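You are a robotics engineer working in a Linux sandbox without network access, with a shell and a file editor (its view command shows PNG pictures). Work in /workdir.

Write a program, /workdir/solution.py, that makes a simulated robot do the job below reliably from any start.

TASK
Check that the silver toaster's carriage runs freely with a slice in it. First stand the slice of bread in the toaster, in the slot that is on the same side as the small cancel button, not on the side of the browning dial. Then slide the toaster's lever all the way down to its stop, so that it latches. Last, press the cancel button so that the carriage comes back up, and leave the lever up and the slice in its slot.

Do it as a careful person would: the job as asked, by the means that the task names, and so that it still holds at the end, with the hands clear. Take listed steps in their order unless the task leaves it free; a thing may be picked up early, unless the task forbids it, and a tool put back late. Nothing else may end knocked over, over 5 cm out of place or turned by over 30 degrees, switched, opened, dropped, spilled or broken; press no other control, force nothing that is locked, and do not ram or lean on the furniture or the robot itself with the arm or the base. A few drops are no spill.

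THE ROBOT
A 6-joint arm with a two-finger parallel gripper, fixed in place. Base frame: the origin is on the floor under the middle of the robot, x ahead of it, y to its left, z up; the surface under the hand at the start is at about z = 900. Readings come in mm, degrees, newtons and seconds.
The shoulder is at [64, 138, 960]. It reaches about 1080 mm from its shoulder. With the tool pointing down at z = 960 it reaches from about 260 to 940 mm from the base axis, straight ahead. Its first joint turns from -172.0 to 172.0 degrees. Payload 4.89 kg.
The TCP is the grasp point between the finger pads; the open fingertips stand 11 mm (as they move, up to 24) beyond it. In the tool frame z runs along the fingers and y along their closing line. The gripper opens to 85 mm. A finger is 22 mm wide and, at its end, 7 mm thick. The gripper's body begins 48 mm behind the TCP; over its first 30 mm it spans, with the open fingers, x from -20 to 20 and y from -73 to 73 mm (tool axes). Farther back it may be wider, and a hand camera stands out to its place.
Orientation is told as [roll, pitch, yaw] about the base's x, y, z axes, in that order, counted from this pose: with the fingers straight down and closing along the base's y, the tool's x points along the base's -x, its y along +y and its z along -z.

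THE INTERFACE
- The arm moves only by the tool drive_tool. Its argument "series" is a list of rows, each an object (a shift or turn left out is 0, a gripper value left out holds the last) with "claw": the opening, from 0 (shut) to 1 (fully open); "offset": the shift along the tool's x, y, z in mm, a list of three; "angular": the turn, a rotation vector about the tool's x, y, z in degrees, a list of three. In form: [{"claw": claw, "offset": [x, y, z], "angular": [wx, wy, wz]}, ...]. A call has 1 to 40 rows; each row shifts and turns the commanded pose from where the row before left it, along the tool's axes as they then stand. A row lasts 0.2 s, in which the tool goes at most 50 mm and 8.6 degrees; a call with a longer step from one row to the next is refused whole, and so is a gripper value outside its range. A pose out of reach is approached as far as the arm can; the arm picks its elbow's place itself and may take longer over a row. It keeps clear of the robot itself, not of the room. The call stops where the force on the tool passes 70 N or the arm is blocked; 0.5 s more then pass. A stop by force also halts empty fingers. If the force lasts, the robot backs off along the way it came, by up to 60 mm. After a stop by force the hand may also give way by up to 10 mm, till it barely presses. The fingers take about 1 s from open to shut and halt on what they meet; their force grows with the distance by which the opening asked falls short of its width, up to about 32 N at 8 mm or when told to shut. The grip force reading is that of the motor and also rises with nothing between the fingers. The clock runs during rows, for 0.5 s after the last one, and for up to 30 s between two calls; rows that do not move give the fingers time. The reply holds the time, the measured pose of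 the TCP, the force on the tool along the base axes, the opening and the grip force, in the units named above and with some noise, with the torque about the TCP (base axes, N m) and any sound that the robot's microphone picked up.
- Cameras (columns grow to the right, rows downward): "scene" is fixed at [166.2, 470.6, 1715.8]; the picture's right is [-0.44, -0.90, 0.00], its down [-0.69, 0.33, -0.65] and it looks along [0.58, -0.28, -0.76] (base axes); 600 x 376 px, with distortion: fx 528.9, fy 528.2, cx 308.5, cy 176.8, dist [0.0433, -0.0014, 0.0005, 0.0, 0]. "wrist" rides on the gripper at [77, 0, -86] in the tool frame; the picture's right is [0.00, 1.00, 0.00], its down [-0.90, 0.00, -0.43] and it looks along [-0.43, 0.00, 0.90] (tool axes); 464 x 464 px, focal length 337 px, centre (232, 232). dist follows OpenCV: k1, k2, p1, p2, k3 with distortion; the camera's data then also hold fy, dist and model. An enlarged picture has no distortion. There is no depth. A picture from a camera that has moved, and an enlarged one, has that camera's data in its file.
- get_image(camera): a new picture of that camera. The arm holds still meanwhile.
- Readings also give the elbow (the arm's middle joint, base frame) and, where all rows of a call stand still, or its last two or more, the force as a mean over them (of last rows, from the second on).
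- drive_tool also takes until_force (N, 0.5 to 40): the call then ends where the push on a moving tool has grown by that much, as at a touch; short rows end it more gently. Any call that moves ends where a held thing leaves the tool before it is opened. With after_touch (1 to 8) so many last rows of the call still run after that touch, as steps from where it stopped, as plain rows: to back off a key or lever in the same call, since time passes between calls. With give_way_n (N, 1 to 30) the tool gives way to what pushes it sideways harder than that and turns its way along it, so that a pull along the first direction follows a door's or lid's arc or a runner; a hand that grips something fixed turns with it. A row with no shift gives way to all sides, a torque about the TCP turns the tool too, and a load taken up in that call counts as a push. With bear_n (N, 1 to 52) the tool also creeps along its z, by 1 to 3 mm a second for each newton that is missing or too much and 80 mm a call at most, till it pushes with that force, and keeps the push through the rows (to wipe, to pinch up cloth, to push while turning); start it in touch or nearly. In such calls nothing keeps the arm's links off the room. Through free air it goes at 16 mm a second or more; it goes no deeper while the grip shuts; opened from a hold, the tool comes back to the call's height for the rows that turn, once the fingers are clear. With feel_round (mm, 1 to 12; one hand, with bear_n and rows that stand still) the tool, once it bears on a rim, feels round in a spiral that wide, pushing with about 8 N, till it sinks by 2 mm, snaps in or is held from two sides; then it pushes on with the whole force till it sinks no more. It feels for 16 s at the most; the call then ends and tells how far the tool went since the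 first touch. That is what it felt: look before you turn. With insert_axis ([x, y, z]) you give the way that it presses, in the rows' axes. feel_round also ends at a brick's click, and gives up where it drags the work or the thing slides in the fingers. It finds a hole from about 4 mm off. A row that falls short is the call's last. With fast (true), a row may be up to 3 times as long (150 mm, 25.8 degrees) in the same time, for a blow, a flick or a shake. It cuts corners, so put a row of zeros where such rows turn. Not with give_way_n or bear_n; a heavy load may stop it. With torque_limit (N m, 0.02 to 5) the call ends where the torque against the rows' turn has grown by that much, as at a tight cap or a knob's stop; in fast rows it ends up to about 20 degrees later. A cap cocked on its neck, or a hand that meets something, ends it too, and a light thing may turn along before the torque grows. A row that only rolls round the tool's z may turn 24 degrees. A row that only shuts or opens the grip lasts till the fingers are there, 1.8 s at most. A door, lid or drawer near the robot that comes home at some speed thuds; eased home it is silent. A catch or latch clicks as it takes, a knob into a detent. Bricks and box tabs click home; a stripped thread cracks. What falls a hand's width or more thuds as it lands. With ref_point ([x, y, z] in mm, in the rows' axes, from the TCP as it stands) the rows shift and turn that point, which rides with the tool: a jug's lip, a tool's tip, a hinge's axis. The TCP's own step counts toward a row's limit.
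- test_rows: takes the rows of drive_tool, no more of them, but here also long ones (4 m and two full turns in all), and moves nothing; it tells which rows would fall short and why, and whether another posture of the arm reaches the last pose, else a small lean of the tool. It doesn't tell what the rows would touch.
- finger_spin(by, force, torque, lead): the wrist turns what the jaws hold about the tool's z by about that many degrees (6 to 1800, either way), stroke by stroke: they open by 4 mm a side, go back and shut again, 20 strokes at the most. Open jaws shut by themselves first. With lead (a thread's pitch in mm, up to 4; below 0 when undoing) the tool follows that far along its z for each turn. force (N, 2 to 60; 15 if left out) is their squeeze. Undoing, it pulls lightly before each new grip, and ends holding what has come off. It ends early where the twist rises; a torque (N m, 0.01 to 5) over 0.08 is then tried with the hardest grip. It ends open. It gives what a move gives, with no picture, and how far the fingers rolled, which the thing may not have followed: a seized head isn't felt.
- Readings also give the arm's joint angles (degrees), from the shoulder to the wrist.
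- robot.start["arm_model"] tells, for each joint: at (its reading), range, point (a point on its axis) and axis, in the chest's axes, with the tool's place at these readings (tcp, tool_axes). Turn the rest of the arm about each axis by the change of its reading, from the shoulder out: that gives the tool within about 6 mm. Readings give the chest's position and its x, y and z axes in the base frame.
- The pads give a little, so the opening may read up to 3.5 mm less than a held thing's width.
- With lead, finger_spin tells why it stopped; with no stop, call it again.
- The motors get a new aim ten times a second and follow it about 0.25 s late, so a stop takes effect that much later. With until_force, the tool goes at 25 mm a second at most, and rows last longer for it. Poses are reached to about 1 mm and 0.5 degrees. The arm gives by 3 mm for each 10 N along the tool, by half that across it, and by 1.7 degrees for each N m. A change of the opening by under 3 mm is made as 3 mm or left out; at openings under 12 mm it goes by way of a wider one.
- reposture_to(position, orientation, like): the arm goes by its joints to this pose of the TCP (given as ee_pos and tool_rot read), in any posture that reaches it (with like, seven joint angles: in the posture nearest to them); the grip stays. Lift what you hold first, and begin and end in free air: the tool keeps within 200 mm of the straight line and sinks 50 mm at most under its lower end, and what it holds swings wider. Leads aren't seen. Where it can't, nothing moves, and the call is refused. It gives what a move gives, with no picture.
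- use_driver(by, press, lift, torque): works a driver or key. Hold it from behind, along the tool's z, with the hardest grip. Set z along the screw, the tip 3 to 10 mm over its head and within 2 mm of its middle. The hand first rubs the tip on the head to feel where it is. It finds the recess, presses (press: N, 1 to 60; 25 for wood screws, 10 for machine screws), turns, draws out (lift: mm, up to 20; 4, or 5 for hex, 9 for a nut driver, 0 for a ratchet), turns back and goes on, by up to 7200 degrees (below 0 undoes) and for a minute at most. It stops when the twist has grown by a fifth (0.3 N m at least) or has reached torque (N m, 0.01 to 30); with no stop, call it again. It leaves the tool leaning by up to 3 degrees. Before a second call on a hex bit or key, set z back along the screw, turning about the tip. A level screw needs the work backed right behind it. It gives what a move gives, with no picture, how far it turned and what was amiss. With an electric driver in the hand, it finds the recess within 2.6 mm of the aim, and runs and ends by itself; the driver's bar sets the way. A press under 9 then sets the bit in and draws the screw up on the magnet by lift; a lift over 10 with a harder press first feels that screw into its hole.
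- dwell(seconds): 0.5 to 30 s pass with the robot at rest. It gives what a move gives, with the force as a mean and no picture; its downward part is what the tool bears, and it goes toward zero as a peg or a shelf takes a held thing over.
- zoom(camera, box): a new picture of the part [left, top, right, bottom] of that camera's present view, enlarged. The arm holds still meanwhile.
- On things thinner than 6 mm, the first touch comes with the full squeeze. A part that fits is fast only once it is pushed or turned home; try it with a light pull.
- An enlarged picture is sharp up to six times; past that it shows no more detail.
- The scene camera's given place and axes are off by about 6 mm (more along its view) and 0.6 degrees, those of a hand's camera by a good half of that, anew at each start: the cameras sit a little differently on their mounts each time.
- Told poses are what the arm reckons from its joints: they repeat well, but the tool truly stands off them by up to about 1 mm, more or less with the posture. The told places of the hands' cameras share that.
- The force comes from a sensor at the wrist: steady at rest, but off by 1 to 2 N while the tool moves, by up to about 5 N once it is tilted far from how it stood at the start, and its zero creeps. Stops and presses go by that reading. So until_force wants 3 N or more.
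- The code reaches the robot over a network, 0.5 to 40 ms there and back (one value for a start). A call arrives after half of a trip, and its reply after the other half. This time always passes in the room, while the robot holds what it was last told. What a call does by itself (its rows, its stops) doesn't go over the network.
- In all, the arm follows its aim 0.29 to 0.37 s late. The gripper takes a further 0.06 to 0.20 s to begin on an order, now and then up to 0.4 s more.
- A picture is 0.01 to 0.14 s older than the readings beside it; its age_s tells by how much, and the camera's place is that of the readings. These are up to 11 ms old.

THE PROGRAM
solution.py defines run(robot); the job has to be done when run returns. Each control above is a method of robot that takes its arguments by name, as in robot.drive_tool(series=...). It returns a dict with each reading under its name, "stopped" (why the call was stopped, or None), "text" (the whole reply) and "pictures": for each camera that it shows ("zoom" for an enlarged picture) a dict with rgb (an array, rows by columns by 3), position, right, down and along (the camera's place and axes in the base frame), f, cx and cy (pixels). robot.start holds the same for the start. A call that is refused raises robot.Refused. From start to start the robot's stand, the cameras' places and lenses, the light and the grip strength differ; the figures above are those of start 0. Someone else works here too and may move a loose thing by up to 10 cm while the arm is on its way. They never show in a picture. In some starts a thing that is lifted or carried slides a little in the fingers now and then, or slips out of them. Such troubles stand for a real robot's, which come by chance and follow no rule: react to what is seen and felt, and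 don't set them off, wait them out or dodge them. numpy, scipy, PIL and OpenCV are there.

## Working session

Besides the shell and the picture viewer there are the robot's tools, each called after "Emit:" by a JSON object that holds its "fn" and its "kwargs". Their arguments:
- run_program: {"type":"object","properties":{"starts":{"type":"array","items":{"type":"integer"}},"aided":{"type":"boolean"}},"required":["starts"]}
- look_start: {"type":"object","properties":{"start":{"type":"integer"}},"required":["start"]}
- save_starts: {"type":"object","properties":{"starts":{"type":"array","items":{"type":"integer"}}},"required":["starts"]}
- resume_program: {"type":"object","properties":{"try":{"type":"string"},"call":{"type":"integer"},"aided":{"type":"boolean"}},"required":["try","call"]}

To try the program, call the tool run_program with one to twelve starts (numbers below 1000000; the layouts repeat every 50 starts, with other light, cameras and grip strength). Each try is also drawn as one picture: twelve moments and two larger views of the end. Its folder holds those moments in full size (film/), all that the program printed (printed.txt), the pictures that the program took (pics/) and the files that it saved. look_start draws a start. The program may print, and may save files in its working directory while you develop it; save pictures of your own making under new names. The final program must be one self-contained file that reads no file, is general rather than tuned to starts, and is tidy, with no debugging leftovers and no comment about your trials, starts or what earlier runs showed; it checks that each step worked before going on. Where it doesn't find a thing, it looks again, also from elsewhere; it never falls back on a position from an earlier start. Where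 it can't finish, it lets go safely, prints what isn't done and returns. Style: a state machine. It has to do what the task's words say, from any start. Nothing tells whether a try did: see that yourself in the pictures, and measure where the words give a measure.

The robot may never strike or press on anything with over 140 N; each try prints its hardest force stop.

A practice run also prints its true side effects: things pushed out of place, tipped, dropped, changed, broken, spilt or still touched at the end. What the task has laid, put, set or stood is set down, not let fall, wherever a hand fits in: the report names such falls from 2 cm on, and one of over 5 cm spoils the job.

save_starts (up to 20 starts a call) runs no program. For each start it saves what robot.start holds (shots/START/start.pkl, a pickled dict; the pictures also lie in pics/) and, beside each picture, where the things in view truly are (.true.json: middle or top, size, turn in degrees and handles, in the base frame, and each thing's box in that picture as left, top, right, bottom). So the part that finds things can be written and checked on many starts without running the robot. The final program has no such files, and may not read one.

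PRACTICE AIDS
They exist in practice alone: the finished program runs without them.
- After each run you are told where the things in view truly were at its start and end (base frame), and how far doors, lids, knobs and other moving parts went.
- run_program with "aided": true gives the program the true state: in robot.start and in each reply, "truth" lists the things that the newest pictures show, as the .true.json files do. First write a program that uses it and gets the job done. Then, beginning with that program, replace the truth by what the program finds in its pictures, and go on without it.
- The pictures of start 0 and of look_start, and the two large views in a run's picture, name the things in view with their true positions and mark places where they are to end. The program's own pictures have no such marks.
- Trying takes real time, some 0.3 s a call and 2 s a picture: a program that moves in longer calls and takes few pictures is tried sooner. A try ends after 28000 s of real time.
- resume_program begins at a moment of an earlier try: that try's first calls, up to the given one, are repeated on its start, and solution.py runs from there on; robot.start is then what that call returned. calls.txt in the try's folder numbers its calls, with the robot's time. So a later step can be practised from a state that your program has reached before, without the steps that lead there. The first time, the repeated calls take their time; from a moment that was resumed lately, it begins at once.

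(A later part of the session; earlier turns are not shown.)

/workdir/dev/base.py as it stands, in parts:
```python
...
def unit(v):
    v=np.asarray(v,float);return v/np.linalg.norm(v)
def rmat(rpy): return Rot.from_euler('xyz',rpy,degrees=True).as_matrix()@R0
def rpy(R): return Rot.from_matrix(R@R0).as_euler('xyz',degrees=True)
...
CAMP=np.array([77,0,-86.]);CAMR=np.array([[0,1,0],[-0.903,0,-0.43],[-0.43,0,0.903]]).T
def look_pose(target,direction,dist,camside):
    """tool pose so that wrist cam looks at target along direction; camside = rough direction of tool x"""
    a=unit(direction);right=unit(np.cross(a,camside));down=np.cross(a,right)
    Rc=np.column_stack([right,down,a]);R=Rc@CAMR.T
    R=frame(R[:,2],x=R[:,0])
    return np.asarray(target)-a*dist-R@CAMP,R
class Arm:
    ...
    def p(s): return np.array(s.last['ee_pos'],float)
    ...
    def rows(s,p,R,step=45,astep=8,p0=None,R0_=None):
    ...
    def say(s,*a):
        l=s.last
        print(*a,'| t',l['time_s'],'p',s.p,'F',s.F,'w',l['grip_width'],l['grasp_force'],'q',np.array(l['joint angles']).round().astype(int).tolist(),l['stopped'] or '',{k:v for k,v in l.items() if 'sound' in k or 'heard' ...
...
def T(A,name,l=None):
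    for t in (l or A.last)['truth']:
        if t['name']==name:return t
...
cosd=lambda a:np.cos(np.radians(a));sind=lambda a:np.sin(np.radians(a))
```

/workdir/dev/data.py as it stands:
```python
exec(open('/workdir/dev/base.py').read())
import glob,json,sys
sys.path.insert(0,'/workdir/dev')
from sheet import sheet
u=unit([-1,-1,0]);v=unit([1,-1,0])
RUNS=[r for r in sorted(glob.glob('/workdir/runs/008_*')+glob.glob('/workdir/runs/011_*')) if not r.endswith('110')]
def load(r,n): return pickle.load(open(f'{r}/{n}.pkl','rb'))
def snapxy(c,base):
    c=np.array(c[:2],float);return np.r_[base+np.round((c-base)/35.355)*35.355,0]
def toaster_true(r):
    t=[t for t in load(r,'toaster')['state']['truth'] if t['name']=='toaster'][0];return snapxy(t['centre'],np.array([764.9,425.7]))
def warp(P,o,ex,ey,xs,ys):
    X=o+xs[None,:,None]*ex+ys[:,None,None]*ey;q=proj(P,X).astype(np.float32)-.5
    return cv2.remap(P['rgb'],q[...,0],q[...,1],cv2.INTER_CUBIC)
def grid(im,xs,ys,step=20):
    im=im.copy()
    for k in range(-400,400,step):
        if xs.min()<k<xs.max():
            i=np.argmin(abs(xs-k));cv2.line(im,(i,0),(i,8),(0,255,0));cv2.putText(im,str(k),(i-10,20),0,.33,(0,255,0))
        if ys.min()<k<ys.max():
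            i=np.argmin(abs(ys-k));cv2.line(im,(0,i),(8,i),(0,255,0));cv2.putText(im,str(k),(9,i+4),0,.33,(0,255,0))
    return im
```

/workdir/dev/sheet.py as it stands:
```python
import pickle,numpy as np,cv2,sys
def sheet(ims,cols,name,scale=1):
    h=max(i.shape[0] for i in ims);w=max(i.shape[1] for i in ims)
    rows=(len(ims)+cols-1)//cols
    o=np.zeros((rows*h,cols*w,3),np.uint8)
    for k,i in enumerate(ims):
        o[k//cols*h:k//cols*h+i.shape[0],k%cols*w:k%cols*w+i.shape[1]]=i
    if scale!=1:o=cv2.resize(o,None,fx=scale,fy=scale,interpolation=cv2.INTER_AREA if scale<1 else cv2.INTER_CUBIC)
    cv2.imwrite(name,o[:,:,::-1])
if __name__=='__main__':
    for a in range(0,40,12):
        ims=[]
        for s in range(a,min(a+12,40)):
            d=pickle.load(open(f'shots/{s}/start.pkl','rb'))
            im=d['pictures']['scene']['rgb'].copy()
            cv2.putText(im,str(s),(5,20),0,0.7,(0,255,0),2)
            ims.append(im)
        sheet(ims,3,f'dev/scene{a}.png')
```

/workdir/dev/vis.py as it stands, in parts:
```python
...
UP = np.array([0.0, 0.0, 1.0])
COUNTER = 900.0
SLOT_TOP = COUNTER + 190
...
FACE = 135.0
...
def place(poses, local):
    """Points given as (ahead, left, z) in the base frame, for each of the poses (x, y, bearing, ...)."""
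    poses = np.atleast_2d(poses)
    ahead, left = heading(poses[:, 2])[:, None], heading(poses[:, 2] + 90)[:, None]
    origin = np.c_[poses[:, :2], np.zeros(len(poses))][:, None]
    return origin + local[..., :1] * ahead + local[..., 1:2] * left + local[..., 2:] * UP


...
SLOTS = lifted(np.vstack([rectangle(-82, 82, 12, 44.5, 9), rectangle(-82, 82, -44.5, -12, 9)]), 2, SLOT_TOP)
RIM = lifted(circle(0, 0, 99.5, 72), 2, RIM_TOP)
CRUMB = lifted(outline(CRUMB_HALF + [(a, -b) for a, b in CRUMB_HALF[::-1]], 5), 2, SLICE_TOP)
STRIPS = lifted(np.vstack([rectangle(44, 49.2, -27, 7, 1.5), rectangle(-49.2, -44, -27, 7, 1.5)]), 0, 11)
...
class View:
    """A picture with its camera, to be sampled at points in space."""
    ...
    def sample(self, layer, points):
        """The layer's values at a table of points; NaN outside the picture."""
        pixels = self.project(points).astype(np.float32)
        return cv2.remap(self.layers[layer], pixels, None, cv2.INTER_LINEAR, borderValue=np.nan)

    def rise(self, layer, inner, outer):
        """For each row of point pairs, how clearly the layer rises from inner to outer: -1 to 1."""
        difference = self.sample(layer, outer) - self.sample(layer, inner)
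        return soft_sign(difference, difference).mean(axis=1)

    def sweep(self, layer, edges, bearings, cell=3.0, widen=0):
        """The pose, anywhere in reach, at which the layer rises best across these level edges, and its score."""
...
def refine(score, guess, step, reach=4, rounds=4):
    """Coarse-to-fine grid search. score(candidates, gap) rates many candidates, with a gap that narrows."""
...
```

```bash
cd /workdir; cat > dev/vis2.py <<'E'


def fit_level(view, layer, edges, guess, step, gap=2.0):
    """The pose (x, y, bearing) near the guess at which the layer rises best across the edges, and its score."""
    def score(poses, narrowing):
        offset = edges[:, 1] * gap * narrowing
        return view.rise(layer, place(poses, edges[:, 0] - offset), place(poses, edges[:, 0] + offset))
    return refine(score, guess, step)


def find_mount_error(picture, mount):
    """How far the hand camera sits off its told place, seen from the light strips of the open fingers."""
    view = View(picture)
    position, axes = mount
    points = view.origin + (STRIPS[:, 0] - position) @ axes.T @ view.axes
    normals = STRIPS[:, 1] @ axes.T @ view.axes

    def score(errors, narrowing):
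        seen = points - (errors @ view.axes)[:, None]
        return view.rise("dark", seen - 1.2 * narrowing * normals, seen + 1.2 * narrowing * normals)
    return refine(score, np.zeros(3), (1.2, 1.2, 1.6), reach=9, rounds=5)


def fit_slice(view, guess, bend=2.0):
    """The slice's pose (x, y, bearing, lift of its round end, lift of its flat end), and its score."""
    points, normals = CRUMB[:, 0], CRUMB[:, 1]
    share = (points[:, 0] - points[:, 0].min()) / np.ptp(points[:, 0])

    def score(poses, narrowing):
        lift = (np.outer(poses[:, 3], 1 - share) + np.outer(poses[:, 4], share))[..., None] * UP
        return view.rise("crust", place(poses, points - 2.4 * narrowing * normals) + lift,
                         place(poses, points + (0.6 + 1.2 * narrowing) * normals) + lift)
    return refine(score, guess, (2, 2, 2, 2 * bend, 2 * bend), reach=3)


def knob_height(view, toaster):
    """The height of the lever knob's top, and how clearly the knob shows there."""
    heights = np.arange(COUNTER + 75, COUNTER + 175, 1.0)
    flanks = np.array([(FACE + a, side, z) for a in (8, 13, 18, 23) for z in (-2, -5, -8) for side in (-1, 1)], float)
    inner, outer = (place(toaster, flanks * (1, b, 1)) + heights[:, None, None] * UP for b in (12, 21))
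    values = np.convolve(view.rise("light", inner, outer), np.ones(9) / 9, "same")
    return heights[values.argmax()], values.max()


def control_width(view, toaster, side):
    """The width of the dark control low on the toaster's face, on this side (+1 is its left)."""
    across = np.arange(-20, 20.1, 0.5)
    points = np.array([[(FACE + 3, side * 30 + b, COUNTER + z) for b in across] for z in (36, 38, 40)])
    profile = view.sample("light", place(toaster, points.reshape(-1, 3))).reshape(3, -1).mean(axis=0)
    face = np.median(profile[side * across < -15])
    core = np.percentile(profile[abs(across) < 6], 25)
    return 0.5 * np.sum(profile[abs(across) < 15] < (face + core) / 2), face - core


def crust_in_slot(view, toaster, side):
    """The mean width of crust colour that shows in the mouth of the slot on this side."""
    along, across = np.meshgrid(np.arange(-80, 80, 2.0), side * np.arange(5, 55, 1.0))
    points = np.stack([along, across, np.full(along.shape, SLOT_TOP)], axis=-1)
    colour = view.sample("crust", place(toaster, points.reshape(-1, 3))).reshape(along.shape)
    return np.mean(np.sum(colour > np.nanmedian(colour) + 0.4, axis=0))
E
cat > dev/g2.py <<'E'
exec(open('/workdir/dev/data.py').read());exec(open('/workdir/dev/vis.py').read());exec(open('/workdir/dev/vis2.py').read())
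np.set_printoptions(precision=1,suppress=True,linewidth=200)
MOUNT=(CAMP,np.array([[0,1,0],[-0.9028,0,-0.43],[-0.43,0,0.9028]]))
uv=lambda p,c:np.r_[(p[:2]-c[:2])@u[:2],(p[:2]-c[:2])@v[:2],(p[2]-225+180)%360-180,p[3:]]
rng=np.random.default_rng(0)
for r in RUNS:
    m,sm=find_mount_error(load(r,'toaster'),MOUNT);V=lambda n:View(load(r,n),m)
    c=toaster_true(r);pl=c+133*u+260*v;t=time.time()
    g,sg=V('toaster').sweep('light',SLOTS,np.arange(180,360,5))
    T0,s0=fit_level(V('toaster'),'light',SLOTS,g,(1.5,1.5,1));T1,s1=fit_level(V('over'),'light',SLOTS,g,(1.5,1.5,1))
    print(r[-3:],'m%.2f'%sm,'sw%.2f'%sg,uv(T0,c),'%.2f'%s0,uv(T1,c),'%.2f'%s1,'knob',[np.round(knob_height(V(n),T0),2).tolist() for n in('toaster','placed','latched','end')],'ctl',[np.round(control_width(V('toaster'),T0,s),2).tolist() for s in(-1,1)],'crust',np.array([crust_in_slot(V(n),T0,s) for n in('toaster','placed','end') for s in(-1,1)]))
print()
for r in RUNS:
    m,sm=find_mount_error(load(r,'toaster'),MOUNT);V=lambda n:View(load(r,n),m)
    c=toaster_true(r);pl=c+133*u+260*v;t=time.time();o=[]
    for n in('plate0','pushed'):
        g,sg=V(n).sweep('dark',RIM,[0]);P0,s0=fit_level(V(n),'dark',RIM,g,(1.5,1.5,0))
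        g,ss=V(n).sweep('crust',CRUMB,np.arange(0,360,7.5),widen=1);B,sb=fit_slice(V(n),np.r_[g,(0,0) if n=='plate0' else (3,17)])
        o+=[uv(P0,pl)[:2],'%.2f'%s0,'sw%.2f'%ss,uv(np.r_[g],pl),uv(B,pl),'%.2f |'%sb]
    print(r[-3:],*o,'%.1f'%(time.time()-t))
E
python3 dev/g2.py
```

```text
100 m0.87 sw0.92 [ 0.2 -1.7  0.4] 0.87 [-0.4  0.2  0.8] 0.61 knob [[1070.0, 0.77], [1070.0, 0.77], [1001.0, 0.79], [1070.0, 0.75]] ctl [[11.0, 0.87], [16.5, 0.61]] crust [0.  0.  7.4 0.  5.5 0. ]
101 m0.81 sw0.93 [ 1.1 -1.3 -0.1] 0.91 [ 0.4 -1.4  0. ] 0.73 knob [[1070.0, 0.81], [1070.0, 0.8], [1001.0, 0.79], [1070.0, 0.8]] ctl [[11.0, 0.95], [23.0, 0.46]] crust [ 0.   0.  14.   0.  10.3  0. ]
102 m0.91 sw0.92 [-2.  -0.9  0. ] 0.84 [1.2 0.4 0.1] 0.66 knob [[1070.0, 0.81], [1070.0, 0.79], [998.0, 0.81], [1070.0, 0.76]] ctl [[12.0, 0.84], [16.5, 0.62]] crust [ 0.   0.  14.4  0.   5.   0. ]
103 m0.75 sw0.91 [2.8 2.6 0. ] 0.88 [1.8 2.  0. ] 0.80 knob [[1070.0, 0.81], [1070.0, 0.82], [1000.0, 0.75], [1070.0, 0.76]] ctl [[11.5, 0.85], [20.5, 0.66]] crust [ 0.   0.  14.2  0.   8.2  0. ]
104 m0.84 sw0.92 [ 0.8 -2.   0.2] 0.88 [ 0.6 -0.9  0.8] 0.68 knob [[1070.0, 0.77], [1070.0, 0.8], [1000.0, 0.77], [1070.0, 0.77]] ctl [[11.0, 0.93], [19.5, 0.54]] crust [ 0.   0.  13.1  0.  11.9  0. ]
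105 m0.79 sw0.93 [ 2.  -0.3 -0.1] 0.95 [ 1.5 -0.9  0. ] 0.78 knob [[1067.0, 0.83], [1066.0, 0.85], [997.0, 0.83], [1066.0, 0.84]] ctl [[11.0, 0.93], [16.0, 0.49]] crust [0.2 0.1 7.4 0.1 4.7 0.1]
106 m0.86 sw0.92 [ 1.5  1.5 -0.2] 0.89 [ 1.6  0.  -0.1] 0.74 knob [[1070.0, 0.83], [1070.0, 0.84], [1000.0, 0.77], [1070.0, 0.85]] ctl [[11.5, 0.9], [22.5, 0.62]] crust [ 0.   0.  13.4  0.  10.1  0. ]
107 m0.85 sw0.93 [ 2.8  0.7 -0.1] 0.88 [1.1 0.6 0.1] 0.74 knob [[1070.0, 0.78], [1070.0, 0.75], [1003.0, 0.76], [1070.0, 0.77]] ctl [[11.0, 0.89], [23.5, 0.71]] crust [0.  0.  7.6 0.  5.  0. ]
108 m0.72 sw0.90 [-2.2 -0.9  0.1] 0.75 [1.2 0.2 0.2] 0.74 knob [[1069.0, 0.83], [1068.0, 0.84], [996.0, 0.8], [1069.0, 0.83]] ctl [[12.5, 0.95], [23.5, 0.5]] crust [ 0.4  0.3 14.9  0.2 13.4  0.2]
109 m0.77 sw0.88 [-1.3 -0.9  0.2] 0.76 [1.1 0.2 0.1] 0.65 knob [[1070.0, 0.83], [1070.0, 0.8], [999.0, 0.81], [1070.0, 0.81]] ctl [[11.5, 0.88], [22.0, 0.8]] crust [ 0.1  0.  15.1  0.  11.7  0. ]
111 m0.77 sw0.93 [3.3 0.2 0.1] 0.90 [ 1.1 -1.6  0.4] 0.73 knob [[1068.0, 0.81], [1070.0, 0.78], [1001.0, 0.73], [1070.0, 0.78]] ctl [[10.5, 0.86], [22.5, 0.72]] crust [ 0.   0.1 14.9  0.1 12.2  0.1]
112 m0.82 sw0.91 [ 0.8 -1.   0.4] 0.82 [0.  0.  0.6] 0.66 knob [[1070.0, 0.81], [1070.0, 0.81], [1001.0, 0.78], [1070.0, 0.8]] ctl [[11.0, 0.85], [17.5, 0.6]] crust [0.  0.  9.4 0.  7.8 0. ]
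113 m0.83 sw0.88 [ 2.3  1.2 -0.2] 0.93 [ 1.1 -0.2 -0.1] 0.70 knob [[1067.0, 0.8], [1070.0, 0.83], [1000.0, 0.79], [1070.0, 0.8]] ctl [[11.5, 0.98], [23.0, 0.68]] crust [ 0.4  0.5 13.1  0.2  9.3  0.4]
114 m0.86 sw0.91 [ 1.8 -0.2 -0.1] 0.85 [ 0.7 -0.8  0.2] 0.77 knob [[1070.0, 0.71], [1070.0, 0.75], [1002.0, 0.78], [1070.0, 0.73]] ctl [[10.5, 0.78], [24.0, 0.61]] crust [0.  0.  7.5 0.  5.9 0. ]
115 m0.78 sw0.89 [-3.8  1.2 -0.1] 0.76 [ 0.2 -0.1 -0.1] 0.70 knob [[1070.0, 0.85], [1070.0, 0.82], [996.0, 0.8], [1070.0, 0.84]] ctl [[11.5, 0.88], [16.5, 0.41]] crust [ 0.   0.  14.9  0.   5.7  0. ]
116 m0.77 sw0.90 [ 0.6 -0.5  0.1] 0.94 [ 1.2 -0.4  0.2] 0.65 knob [[1070.0, 0.85], [1070.0, 0.83], [999.0, 0.8], [1070.0, 0.88]] ctl [[12.0, 1.02], [22.5, 0.6]] crust [ 0.2  0.1 13.5  0.2 10.5  0.2]
117 m0.79 sw0.93 [0.8 0.8 0. ] 0.86 [ 0.5 -0.5  0.2] 0.74 knob [[1070.0, 0.83], [1070.0, 0.83], [1001.0, 0.77], [1070.0, 0.83]] ctl [[10.5, 0.87], [21.5, 0.6]] crust [ 0.   0.  13.8  0.   8.6  0. ]

100 [-1.7 -0.1] 0.97 sw0.86 [1.1 0.6 0. ] [ 1.1 -0.5  0.5  2.5  4. ] 0.79 | [-2.  -0.1] 0.81 sw0.64 [66.8 -1.5  0. ] [68.6 -0.8  1.  -2.5 22.5] 0.81 | 3.2
101 [-1.3 -1.8] 0.98 sw0.90 [ 1.1 -1.8  0. ] [ 0.5 -1.7  0.   1.   2.5] 0.83 | [-1.2 -1.7] 0.82 sw0.61 [68.9 -1.8  0. ] [68.2 -1.1  0.  -3.5 21. ] 0.84 | 3.2
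102 [-2.4  0.3] 0.96 sw0.88 [-0.1 -0.6  0. ] [ 0.7 -0.1  0.5  3.   4. ] 0.79 | [-2.7  0. ] 0.78 sw0.66 [67.7 -0.6  0. ] [68.3 -1.2  0.8 -1.5 23. ] 0.82 | 3.2
103 [0.4 2.5] 0.99 sw0.88 [2.3 3.6 0. ] [2.3 2.2 0.2 1.  2. ] 0.81 | [0.7 2. ] 0.83 sw0.61 [70.2  3.6  0. ] [68.4  2.9  0.  -4.  21.5] 0.84 | 3.0
104 [-1.2 -0.5] 0.98 sw0.85 [-1.1 -0.6  0. ] [ 1.2 -0.8  0.5  1.5  3. ] 0.78 | [-1.1 -0.9] 0.82 sw0.59 [68.9  1.5  0. ] [69.1 -0.5  1.  -3.  22. ] 0.82 | 3.2
105 [-0.3 -1. ] 0.99 sw0.91 [1.1 0.6 0. ] [ 1.8 -0.8  0.2  1.5  3. ] 0.86 | [ 0.4 -0.4] 0.83 sw0.65 [68.9  0.6  0. ] [69.3 -1.5  0.  -3.5 22. ] 0.86 | 3.1
106 [0.5 1.3] 0.98 sw0.89 [1.1 2.4 0. ] [2.  1.2 0.  0.5 1.5] 0.83 | [0.1 0.1] 0.82 sw0.64 [68.9  2.4  0. ] [69.8  0.8 -0.2 -3.5 21.5] 0.84 | 3.0
107 [0.1 1.5] 0.99 sw0.85 [2.  1.5 0. ] [2.3 1.1 0.5 1.  3. ] 0.78 | [-0.   1.9] 0.82 sw0.55 [69.9  1.5  0. ] [67.9  0.3  0.5 -4.5 22. ] 0.82 | 3.2
108 [-2.2 -0.1] 0.99 sw0.93 [-2.  -0.6  0. ] [0.2 0.1 1.  2.  3. ] 0.88 | [-1.7 -0.6] 0.83 sw0.66 [68.   1.5  0. ] [67.9  0.3  0.2 -3.  20. ] 0.88 | 3.1
109 [-3.3  0.3] 0.99 sw0.92 [-1.1 -0.6  0. ] [-0.7  0.1  0.5  2.   3. ] 0.85 | [-3.4  0.2] 0.83 sw0.63 [64.7  1.5  0. ] [66.5  0.8  1.  -3.  21.5] 0.86 | 3.1
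111 [0.1 0.4] 0.99 sw0.88 [3.2 0.3 0. ] [1.8 0.3 0.5 0.5 2.5] 0.82 | [ 0.4 -0.6] 0.83 sw0.71 [71.1  0.3  0. ] [71.4 -0.1  0.8 -2.5 22. ] 0.84 | 3.0
112 [-1.2  0.2] 0.97 sw0.86 [-0.1 -0.6  0. ] [ 1.6 -0.3  0.8  2.   3.5] 0.76 | [-1.1 -0.2] 0.82 sw0.64 [69.9  1.5  0. ] [70.2  0.1  1.  -2.5 22. ] 0.77 | 3.1
113 [-0.1  0.7] 0.99 sw0.92 [0.2 1.5 0. ] [1.2 0.8 0.  0.5 2.5] 0.87 | [0.2 0.7] 0.79 sw0.62 [68.   1.5  0. ] [67.2  0.3  0.2 -5.  19.5] 0.88 | 3.1
114 [-1.3 -0.1] 0.98 sw0.86 [-1.1 -0.6  0. ] [ 0.9 -0.5  0.2  1.   2. ] 0.78 | [-0.9 -1.3] 0.81 sw0.59 [66.8 -0.6  0. ] [66.1 -0.3 -0.5 -4.5 21. ] 0.81 | 3.2
115 [-2.9  0.6] 0.93 sw0.79 [-1.1 -1.5  0. ] [ 0.4  0.2 -0.5  3.   3. ] 0.73 | [-3.  1.] 0.74 sw0.58 [64.7  0.6  0. ] [67.2  0.6  0.2 -2.5 22. ] 0.75 | 3.0
116 [-0.8  0. ] 0.99 sw0.92 [-1.1  0.3  0. ] [ 0.4 -0.1  0.2  0.5  2. ] 0.87 | [-0.3  0. ] 0.81 sw0.73 [68.9 -1.8  0. ] [69.8 -0.6  0.2 -3.  21. ] 0.88 | 3.1
117 [-1.5 -0.4] 0.98 sw0.89 [-0.1 -0.6  0. ] [ 0.9 -0.3  0.2  1.5  2.5] 0.80 | [-0.9  1. ] 0.82 sw0.63 [67.7 -0.6  0. ] [68.1  0.1  0.  -4.  21. ] 0.83 | 3.1
```

```bash
cd /workdir; cat > dev/e7.py <<'E'
def run(robot):
    A=Arm(robot);u=unit([-1,-1,0]);v=unit([1,-1,0])
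    L=np.array(T(A,'toaster lever')['handles'][0])*[1,1,0];W2=lambda a,b,c:L+a*u+b*v+c*Z
    p,R=look_pose(W2(-40,0,1020),unit(-Z-0.9*u),380,u);print(A.p,p,{k:v for k,v in robot.start['arm_model'].items()})
    r=robot.test_rows(series=A.rows(p,R,4000,179));print(r)
    r=robot.test_rows(series=A.rows(p,R));print(r)
    sh=np.array([64,138,0]);d=unit((A.p-sh)*[1,1,0])
    q=A.p+d*150
    r=robot.test_rows(series=A.rows(q,A.R,4000,179)+A.rows(p,R,4000,179,q,A.R));print(r)
    try:
        r=robot.reposture_to(position=p.tolist(),orientation=rpy(R).tolist());A.last=r;A.say('rep');print(r['text'])
    except robot.Refused as e:print('refused',e)
E
cat dev/base.py dev/e7.py > solution.py
```

```text
(no output)
```

Emit:
{"fn": "run_program", "kwargs": {"starts": [110], "aided": true}}

```text
start 110: the program ran to its end; ended at 3 s after 4 calls; force stops 0; side effects: toaster lever was not taken as far as it goes; picture: runs/012_start110/film.png
truly, at the start (base frame, mm): slice of bread middle [820.0, 183.0, 913.0]; toaster lever middle [708.0, 439.0, 1026.0], slid to -0.0 (shut 0.0, open 76.0); toaster cancel button middle [612.0, 386.0, 938.0], slid to -0.0 (shut 0.0, open 2.0)
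truly, at the end (base frame, mm): slice of bread middle [820.0, 183.0, 913.0]; toaster lever middle [708.0, 439.0, 1026.0], slid to -0.0 (shut 0.0, open 76.0); toaster cancel button middle [612.0, 386.0, 938.0], slid to -0.0 (shut 0.0, open 2.0); toaster browning dial middle [652.0, 341.0, 938.0], turned to 100.0 degrees (shut 0.0, open 250.0); toaster middle [730.0, 461.0, 995.0], turned -45.0 degrees; kitchen scale tare button middle [434.0, 455.0, 919.0], slid to -0.0 (shut 0.0, open 2.0); side plate middle [820.0, 184.0, 910.0], turned -45.0 degrees; kitchen scale middle [456.0, 555.0, 909.0], turned -45.0 degrees
truly, parts that move: toaster lever slides from 0 (shut) to 76 (open) mm: -0 at the start, -0 to -0 on the way, -0 at the end; toaster cancel button slides from 0 (shut) to 2 (open) mm: -0 at the start, -0 to -0 on the way, -0 at the end; toaster browning dial turns from 0 (shut) to 250 (open) degrees: 100 at the start, 100 to 100 on the way, 100 at the end; kitchen scale tare button slides from 0 (shut) to 2 (open) mm: -0 at the start, -0 to -0 on the way, -0 at the end
.0]], 'top_z': 919.0}, {'name': 'toaster lever', 'centre': [708.0, 439.0, 1026.0], 'handles': [[624.0, 355.0, 1063.0]], 'moves': 'slides', 'axis': [0.0, 0.0, -1.0], 'now': -0.0, 'shut_open': [0.0, 76.0]}, {'name': 'toaster cancel button', 'centre': [612.0, 386.0, 938.0], 'handles': [[611.0, 384.0, 938.0]], 'moves': 'slides', 'axis': [0.71, 0.71, 0.0], 'now': -0.0, 'shut_open': [0.0, 2.0]}], 'pictures': {}}
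{'stopped': None, 'text': "would fall short: row 1, 2, 3, 4, 5, 6, 7, 8, 9, 10 (row 1: the arm would meet the robot's body; short by 26.0 mm and 3.0 degrees; another posture of the arm reaches the last pose)", 'would fall short': "row 1, 2, 3, 4, 5, 6, 7, 8, 9, 10 (row 1: the arm would meet the robot's body; short by 26.0 mm and 3.0 degrees; another posture of the arm reaches the last pose)", 'truth': [{'name': 'slice of bread', 'centre': [820.0, 183.0, 913.0], 'corners': [[816.0, 115.0, 909.0], [888.0, 180.0, 910.0], [821.0, 251.0, 913.0], [751.0, 176.0, 917.0]], 'top_z': 919.0}, {'name': 'toaster lever', 'centre': [708.0, 439.0, 1026.0], 'handles': [[624.0, 355.0, 1063.0]], 'moves': 'slides', 'axis': [0.0, 0.0, -1.0], 'now': -0.0, 'shut_open': [0.0, 76.0]}, {'name': 'toaster cancel button', 'centre': [612.0, 386.0, 938.0], 'handles': [[611.0, 384.0, 938.0]], 'moves': 'slides', 'axis': [0.71, 0.71, 0.0], 'now': -0.0, 'shut_open': [0.0, 2.0]}], 'pictures': {}}
{'stopped': None, 'text': 'every row is in reach', 'every row is in reach': '', 'truth': [{'name': 'slice of bread', 'centre': [820.0, 183.0, 913.0], 'corners': [[816.0, 115.0, 909.0], [888.0, 180.0, 910.0], [821.0, 251.0, 913.0], [751.0, 176.0, 917.0]], 'top_z': 919.0}, {'name': 'toaster lever', 'centre': [708.0, 439.0, 1026.0], 'handles': [[624.0, 355.0, 1063.0]], 'moves': 'slides', 'axis': [0.0, 0.0, -1.0], 'now': -0.0, 'shut_open': [0.0, 76.0]}, {'name': 'toaster cancel button', 'centre': [612.0, 386.0, 938.0], 'handles': [[611.0, 384.0, 938.0]], 'moves': 'slides', 'axis': [0.71, 0.71, 0.0], 'now': -0.0, 'shut_open': [0.0, 2.0]}], 'pictures': {}}
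rep | t 2.8 p [ 542.6  272.5 1241.7] F [-0.1  0.1  0.1] w 85.0 0.0 q [11, -2, 0, 82, 94, 81, -33]  
time_s: 2.8
ee_pos: [542.6, 272.5, 1241.7]
tool_rot: [-0.1, -16.5, 45.2]
contact_force: [-0.1, 0.1, 0.1]
moment: [-0.07, 0.0, -0.01]
grip_width: 85.0
grasp_force: 0.0
joint angles: [11.4, -1.9, 0.0, 82.4, 94.4, 80.9, -32.7]
elbow: [44.8, 4.1, 1384.9]
chest position: [0.1, 0.0, 960.0]
chest axes: [[1.0, -0.0001, 0.0], [0.0001, 1.0, 0.0], [0.0, 0.0, 1.0]]
```

```bash
cd /workdir; cat > dev/vis3.py <<'E'
def knob_height(view, toaster):
    """The height of the lever knob's top, and how clearly the knob shows there."""
    across = (-13, -10, -7, 7, 10, 13)
    pairs = [((5, b, 0), (0, 0, 1)) for b in across] + [((25, b, -10), (0, 0, -1)) for b in across]
    pairs += [((a, side * 16, -4), (0, side, 0)) for a in (10, 15, 20) for side in (-1, 1)]
    points, normals = np.array(pairs, float).transpose(1, 0, 2)
    heights = np.arange(COUNTER + 75, COUNTER + 180, 1.0)
    inner, outer = (place(toaster, points + (FACE, 0, 0) + gap * normals) + heights[:, None, None] * UP
                    for gap in (-3, 3))
    values = view.rise("light", inner, outer)
    return heights[values.argmax()], values.max()


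def control_area(view, toaster, side):
    """The area of the dark control low on the toaster's face, on this side (+1 is its left)."""
    across, heights = np.arange(14, 47.0), np.arange(COUNTER + 24, COUNTER + 50)
    face = view.sample("light", place(toaster, table(FACE, np.arange(-10, 11.0), heights)))
    patch = view.sample("light", place(toaster, table(FACE + 3, side * across, heights)))
    return np.sum(patch < np.nanmedian(face) - 0.35)

def table(*axes):
    return np.stack(np.meshgrid(*axes, indexing="ij"), axis=-1).reshape(-1, 3)

def hanging_edge(view, position, axes):
    """How far below the grip the held slice's near crust ends, and how far to the left; None with no slice."""
    down, front = axes @ (sind(25), 0, cosd(25)), axes @ (cosd(25), 0, -sind(25))
    drops, across = np.arange(20, 160.0), np.arange(-30, 30.1, 0.5)
    points = position + 34 * front + drops[:, None, None] * down + across[:, None] * np.cross(front, down)
    colour = view.sample("crust", points)
    crust = (colour > np.nanmedian(colour) + 0.4).astype(np.uint8)
    crust = cv2.morphologyEx(crust, cv2.MORPH_OPEN, np.ones((5, 9)))
    _, labels = cv2.connectedComponents(crust)
    near = labels[:25, abs(across) < 12]
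    if not near.any():
        return None
    rows, columns = np.nonzero(labels == np.bincount(near[near > 0]).argmax())
    return drops[rows.max()], across[columns[rows > rows.max() - 20]].mean()
E
cat > dev/g3.py <<'E'
exec(open('/workdir/dev/data.py').read());exec(open('/workdir/dev/vis.py').read());exec(open('/workdir/dev/vis2.py').read());exec(open('/workdir/dev/vis3.py').read())
np.set_printoptions(precision=1,suppress=True,linewidth=200)
MOUNT=(CAMP,np.array([[0,1,0],[-0.9028,0,-0.43],[-0.43,0,0.9028]]))
uv=lambda p,c:np.r_[(p[:2]-c[:2])@u[:2],(p[:2]-c[:2])@v[:2],(p[2]-225+180)%360-180,p[3:]]
for r in RUNS:
    m,sm=find_mount_error(load(r,'toaster'),MOUNT);V=lambda n:View(load(r,n),m)
    c=toaster_true(r);pl=c+133*u+260*v;t=time.time()
    T0,s0=fit_level(V('toaster'),'light',SLOTS,np.r_[c[:2],225],(1.5,1.5,1))
    h=lambda n:hanging_edge(V(n),np.array(load(r,n)['state0']['ee_pos']),rmat(load(r,n)['state0']['tool_rot']))
    B0,_=fit_slice(V('plate0'),np.r_[pl[:2],225,0,0]);B1,_=fit_slice(V('pushed'),np.r_[(pl+68*u)[:2],225,-2,20])
    o=[]
    for n,B in(('hover',B0),('prehigh',B1)):
        b,s=fit_slice(V(n),B,0);o+=[uv(b,B)[:3],'%.2f'%s,'%.2f'%max(fit_slice(V(n),B+[dx,dy,0,0,0],0)[1] for dx,dy in((30,0),(0,30),(-30,0),(0,-30),(20,20),(-20,-20),(20,-20),(-20,20)))]
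    print(r[-3:],'knob',*['%d %.2f,'%knob_height(V(n),T0) for n in('toaster','latched','end')],[int(control_area(V('toaster'),T0,s)) for s in(-1,1)],*[np.array(h(n)) for n in('lifted','turned','over','in','lever0')],*o)
E
python3 dev/g3.py
```

```text
100 knob 1066 0.86, 994 0.77, 1066 0.82, [189, 549] [97.   5.5] [96.   4.7] [97.   6.7] [50.  3.] None [-0.2  1.2 -1. ] 0.36 0.12 [ 1.1 -1.4  3. ] 0.60 0.20
101 knob 1066 0.88, 991 0.81, 1066 0.87, [201, 572] [97.   3.5] [97.   3.9] [97.   5.4] [62.   4.1] None [0.  0.7 1.5] 0.39 0.08 [-1.2  0.5  2.8] 0.59 0.23
102 knob 1065 0.89, 989 0.81, 1064 0.88, [184, 571] [98.   5.7] [99.   5.8] [100.    6.3] [53.   6.6] None [0.2 0.2 1.2] 0.38 0.12 [ 1.8 -2.5  1.5] 0.63 0.19
103 knob 1067 0.85, 995 0.74, 1067 0.84, [198, 564] [94.  6.] [98.   6.4] [98.   7.1] [53.   6.2] None [ 0.  -1.1  1. ] 0.40 0.15 [ 0.4 -3.9  0.8] 0.60 0.23
104 knob 1066 0.82, 994 0.75, 1068 0.79, [186, 562] [93.   5.3] [97.   4.4] [96.   6.5] [52.   3.9] None [-0.5  0.5  1.8] 0.40 0.10 [-0.2 -0.5  3.2] 0.56 0.23
105 knob 1066 0.87, 995 0.86, 1066 0.89, [197, 526] [98.   2.8] [98.   4.7] [99.   2.9] [61.   3.4] None [-0.7 -0.4  0.2] 0.44 0.10 [-2.8 -2.5  1.2] 0.50 0.25
106 knob 1066 0.88, 993 0.73, 1064 0.86, [212, 565] [94.   3.1] [96.  5.] [97.   6.5] [65.   4.5] None [-1.8 -1.4  0.2] 0.47 0.17 [ 1.6 -3.   0.2] 0.60 0.22
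107 knob 1067 0.83, 996 0.75, 1069 0.78, [193, 551] [100.    4.8] [103.    5.5] [102.    5.9] [55.   5.8] None [-1.6 -1.2  0.8] 0.41 0.12 [-0.7 -3.5  1.8] 0.56 0.21
108 knob 1064 0.90, 987 0.88, 1064 0.91, [205, 562] [95.  5.] [97.   4.9] [96.   5.1] [57.   3.9] None [1.1 1.1 1.2] 0.34 0.10 [0.9 0.5 1.8] 0.69 0.28
109 knob 1066 0.90, 990 0.81, 1066 0.86, [216, 565] [94.   4.5] [97.   5.9] [98.   6.8] [52.   5.5] None [1.1 0.7 0. ] 0.29 0.11 [ 1.9 -0.5  2.5] 0.67 0.26
111 knob 1067 0.85, 996 0.73, 1066 0.81, [219, 552] [101.    5.6] [103.   4.] [102.    5.9] [64.   3.8] None [-1.6 -0.9  1.5] 0.40 0.12 [ 0.5 -3.7  2.5] 0.64 0.26
112 knob 1066 0.82, 995 0.80, 1069 0.79, [186, 494] [95.   2.9] [98.   5.4] [97.   5.6] [64.   4.1] None [-0.2  0.5  1.2] 0.36 0.07 [ 2.8 -1.8  2. ] 0.53 0.20
113 knob 1067 0.87, 995 0.80, 1066 0.87, [229, 586] [101.    5.6] [103.    5.6] [102.    6.7] [67.   5.1] None [-0.2 -0.9  0. ] 0.41 0.15 [-0.  -2.5  2. ] 0.68 0.24
114 knob 1070 0.80, 995 0.76, 1070 0.80, [216, 548] [97.  3.] [99.   3.6] [101.    2.9] [53.   2.8] None [-0.4 -0.4  1. ] 0.40 0.16 [ 0.4 -0.7  1.8] 0.53 0.22
115 knob 1063 0.82, 986 0.77, 1063 0.86, [180, 479] [93.  4.] [98.   4.2] [100.    5.3] [65.   3.4] None [ 2.1 -0.4  0. ] 0.25 0.10 [ 3.2 -1.4  2. ] 0.53 0.19
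116 knob 1065 0.92, 990 0.85, 1065 0.92, [201, 549] [101.    5.3] [99.  5.] [98.   6.8] [65.   3.9] None [-0.5 -0.5  0.5] 0.42 0.13 [ 1.4 -3.2  0.5] 0.70 0.26
117 knob 1066 0.84, 994 0.75, 1066 0.80, [207, 538] [99.   5.8] [100.   6.] [99.   6.7] [67.   4.9] None [ 0.5  0.9 -0.2] 0.32 0.07 [ 1.6 -2.3  1. ] 0.55 0.24
```

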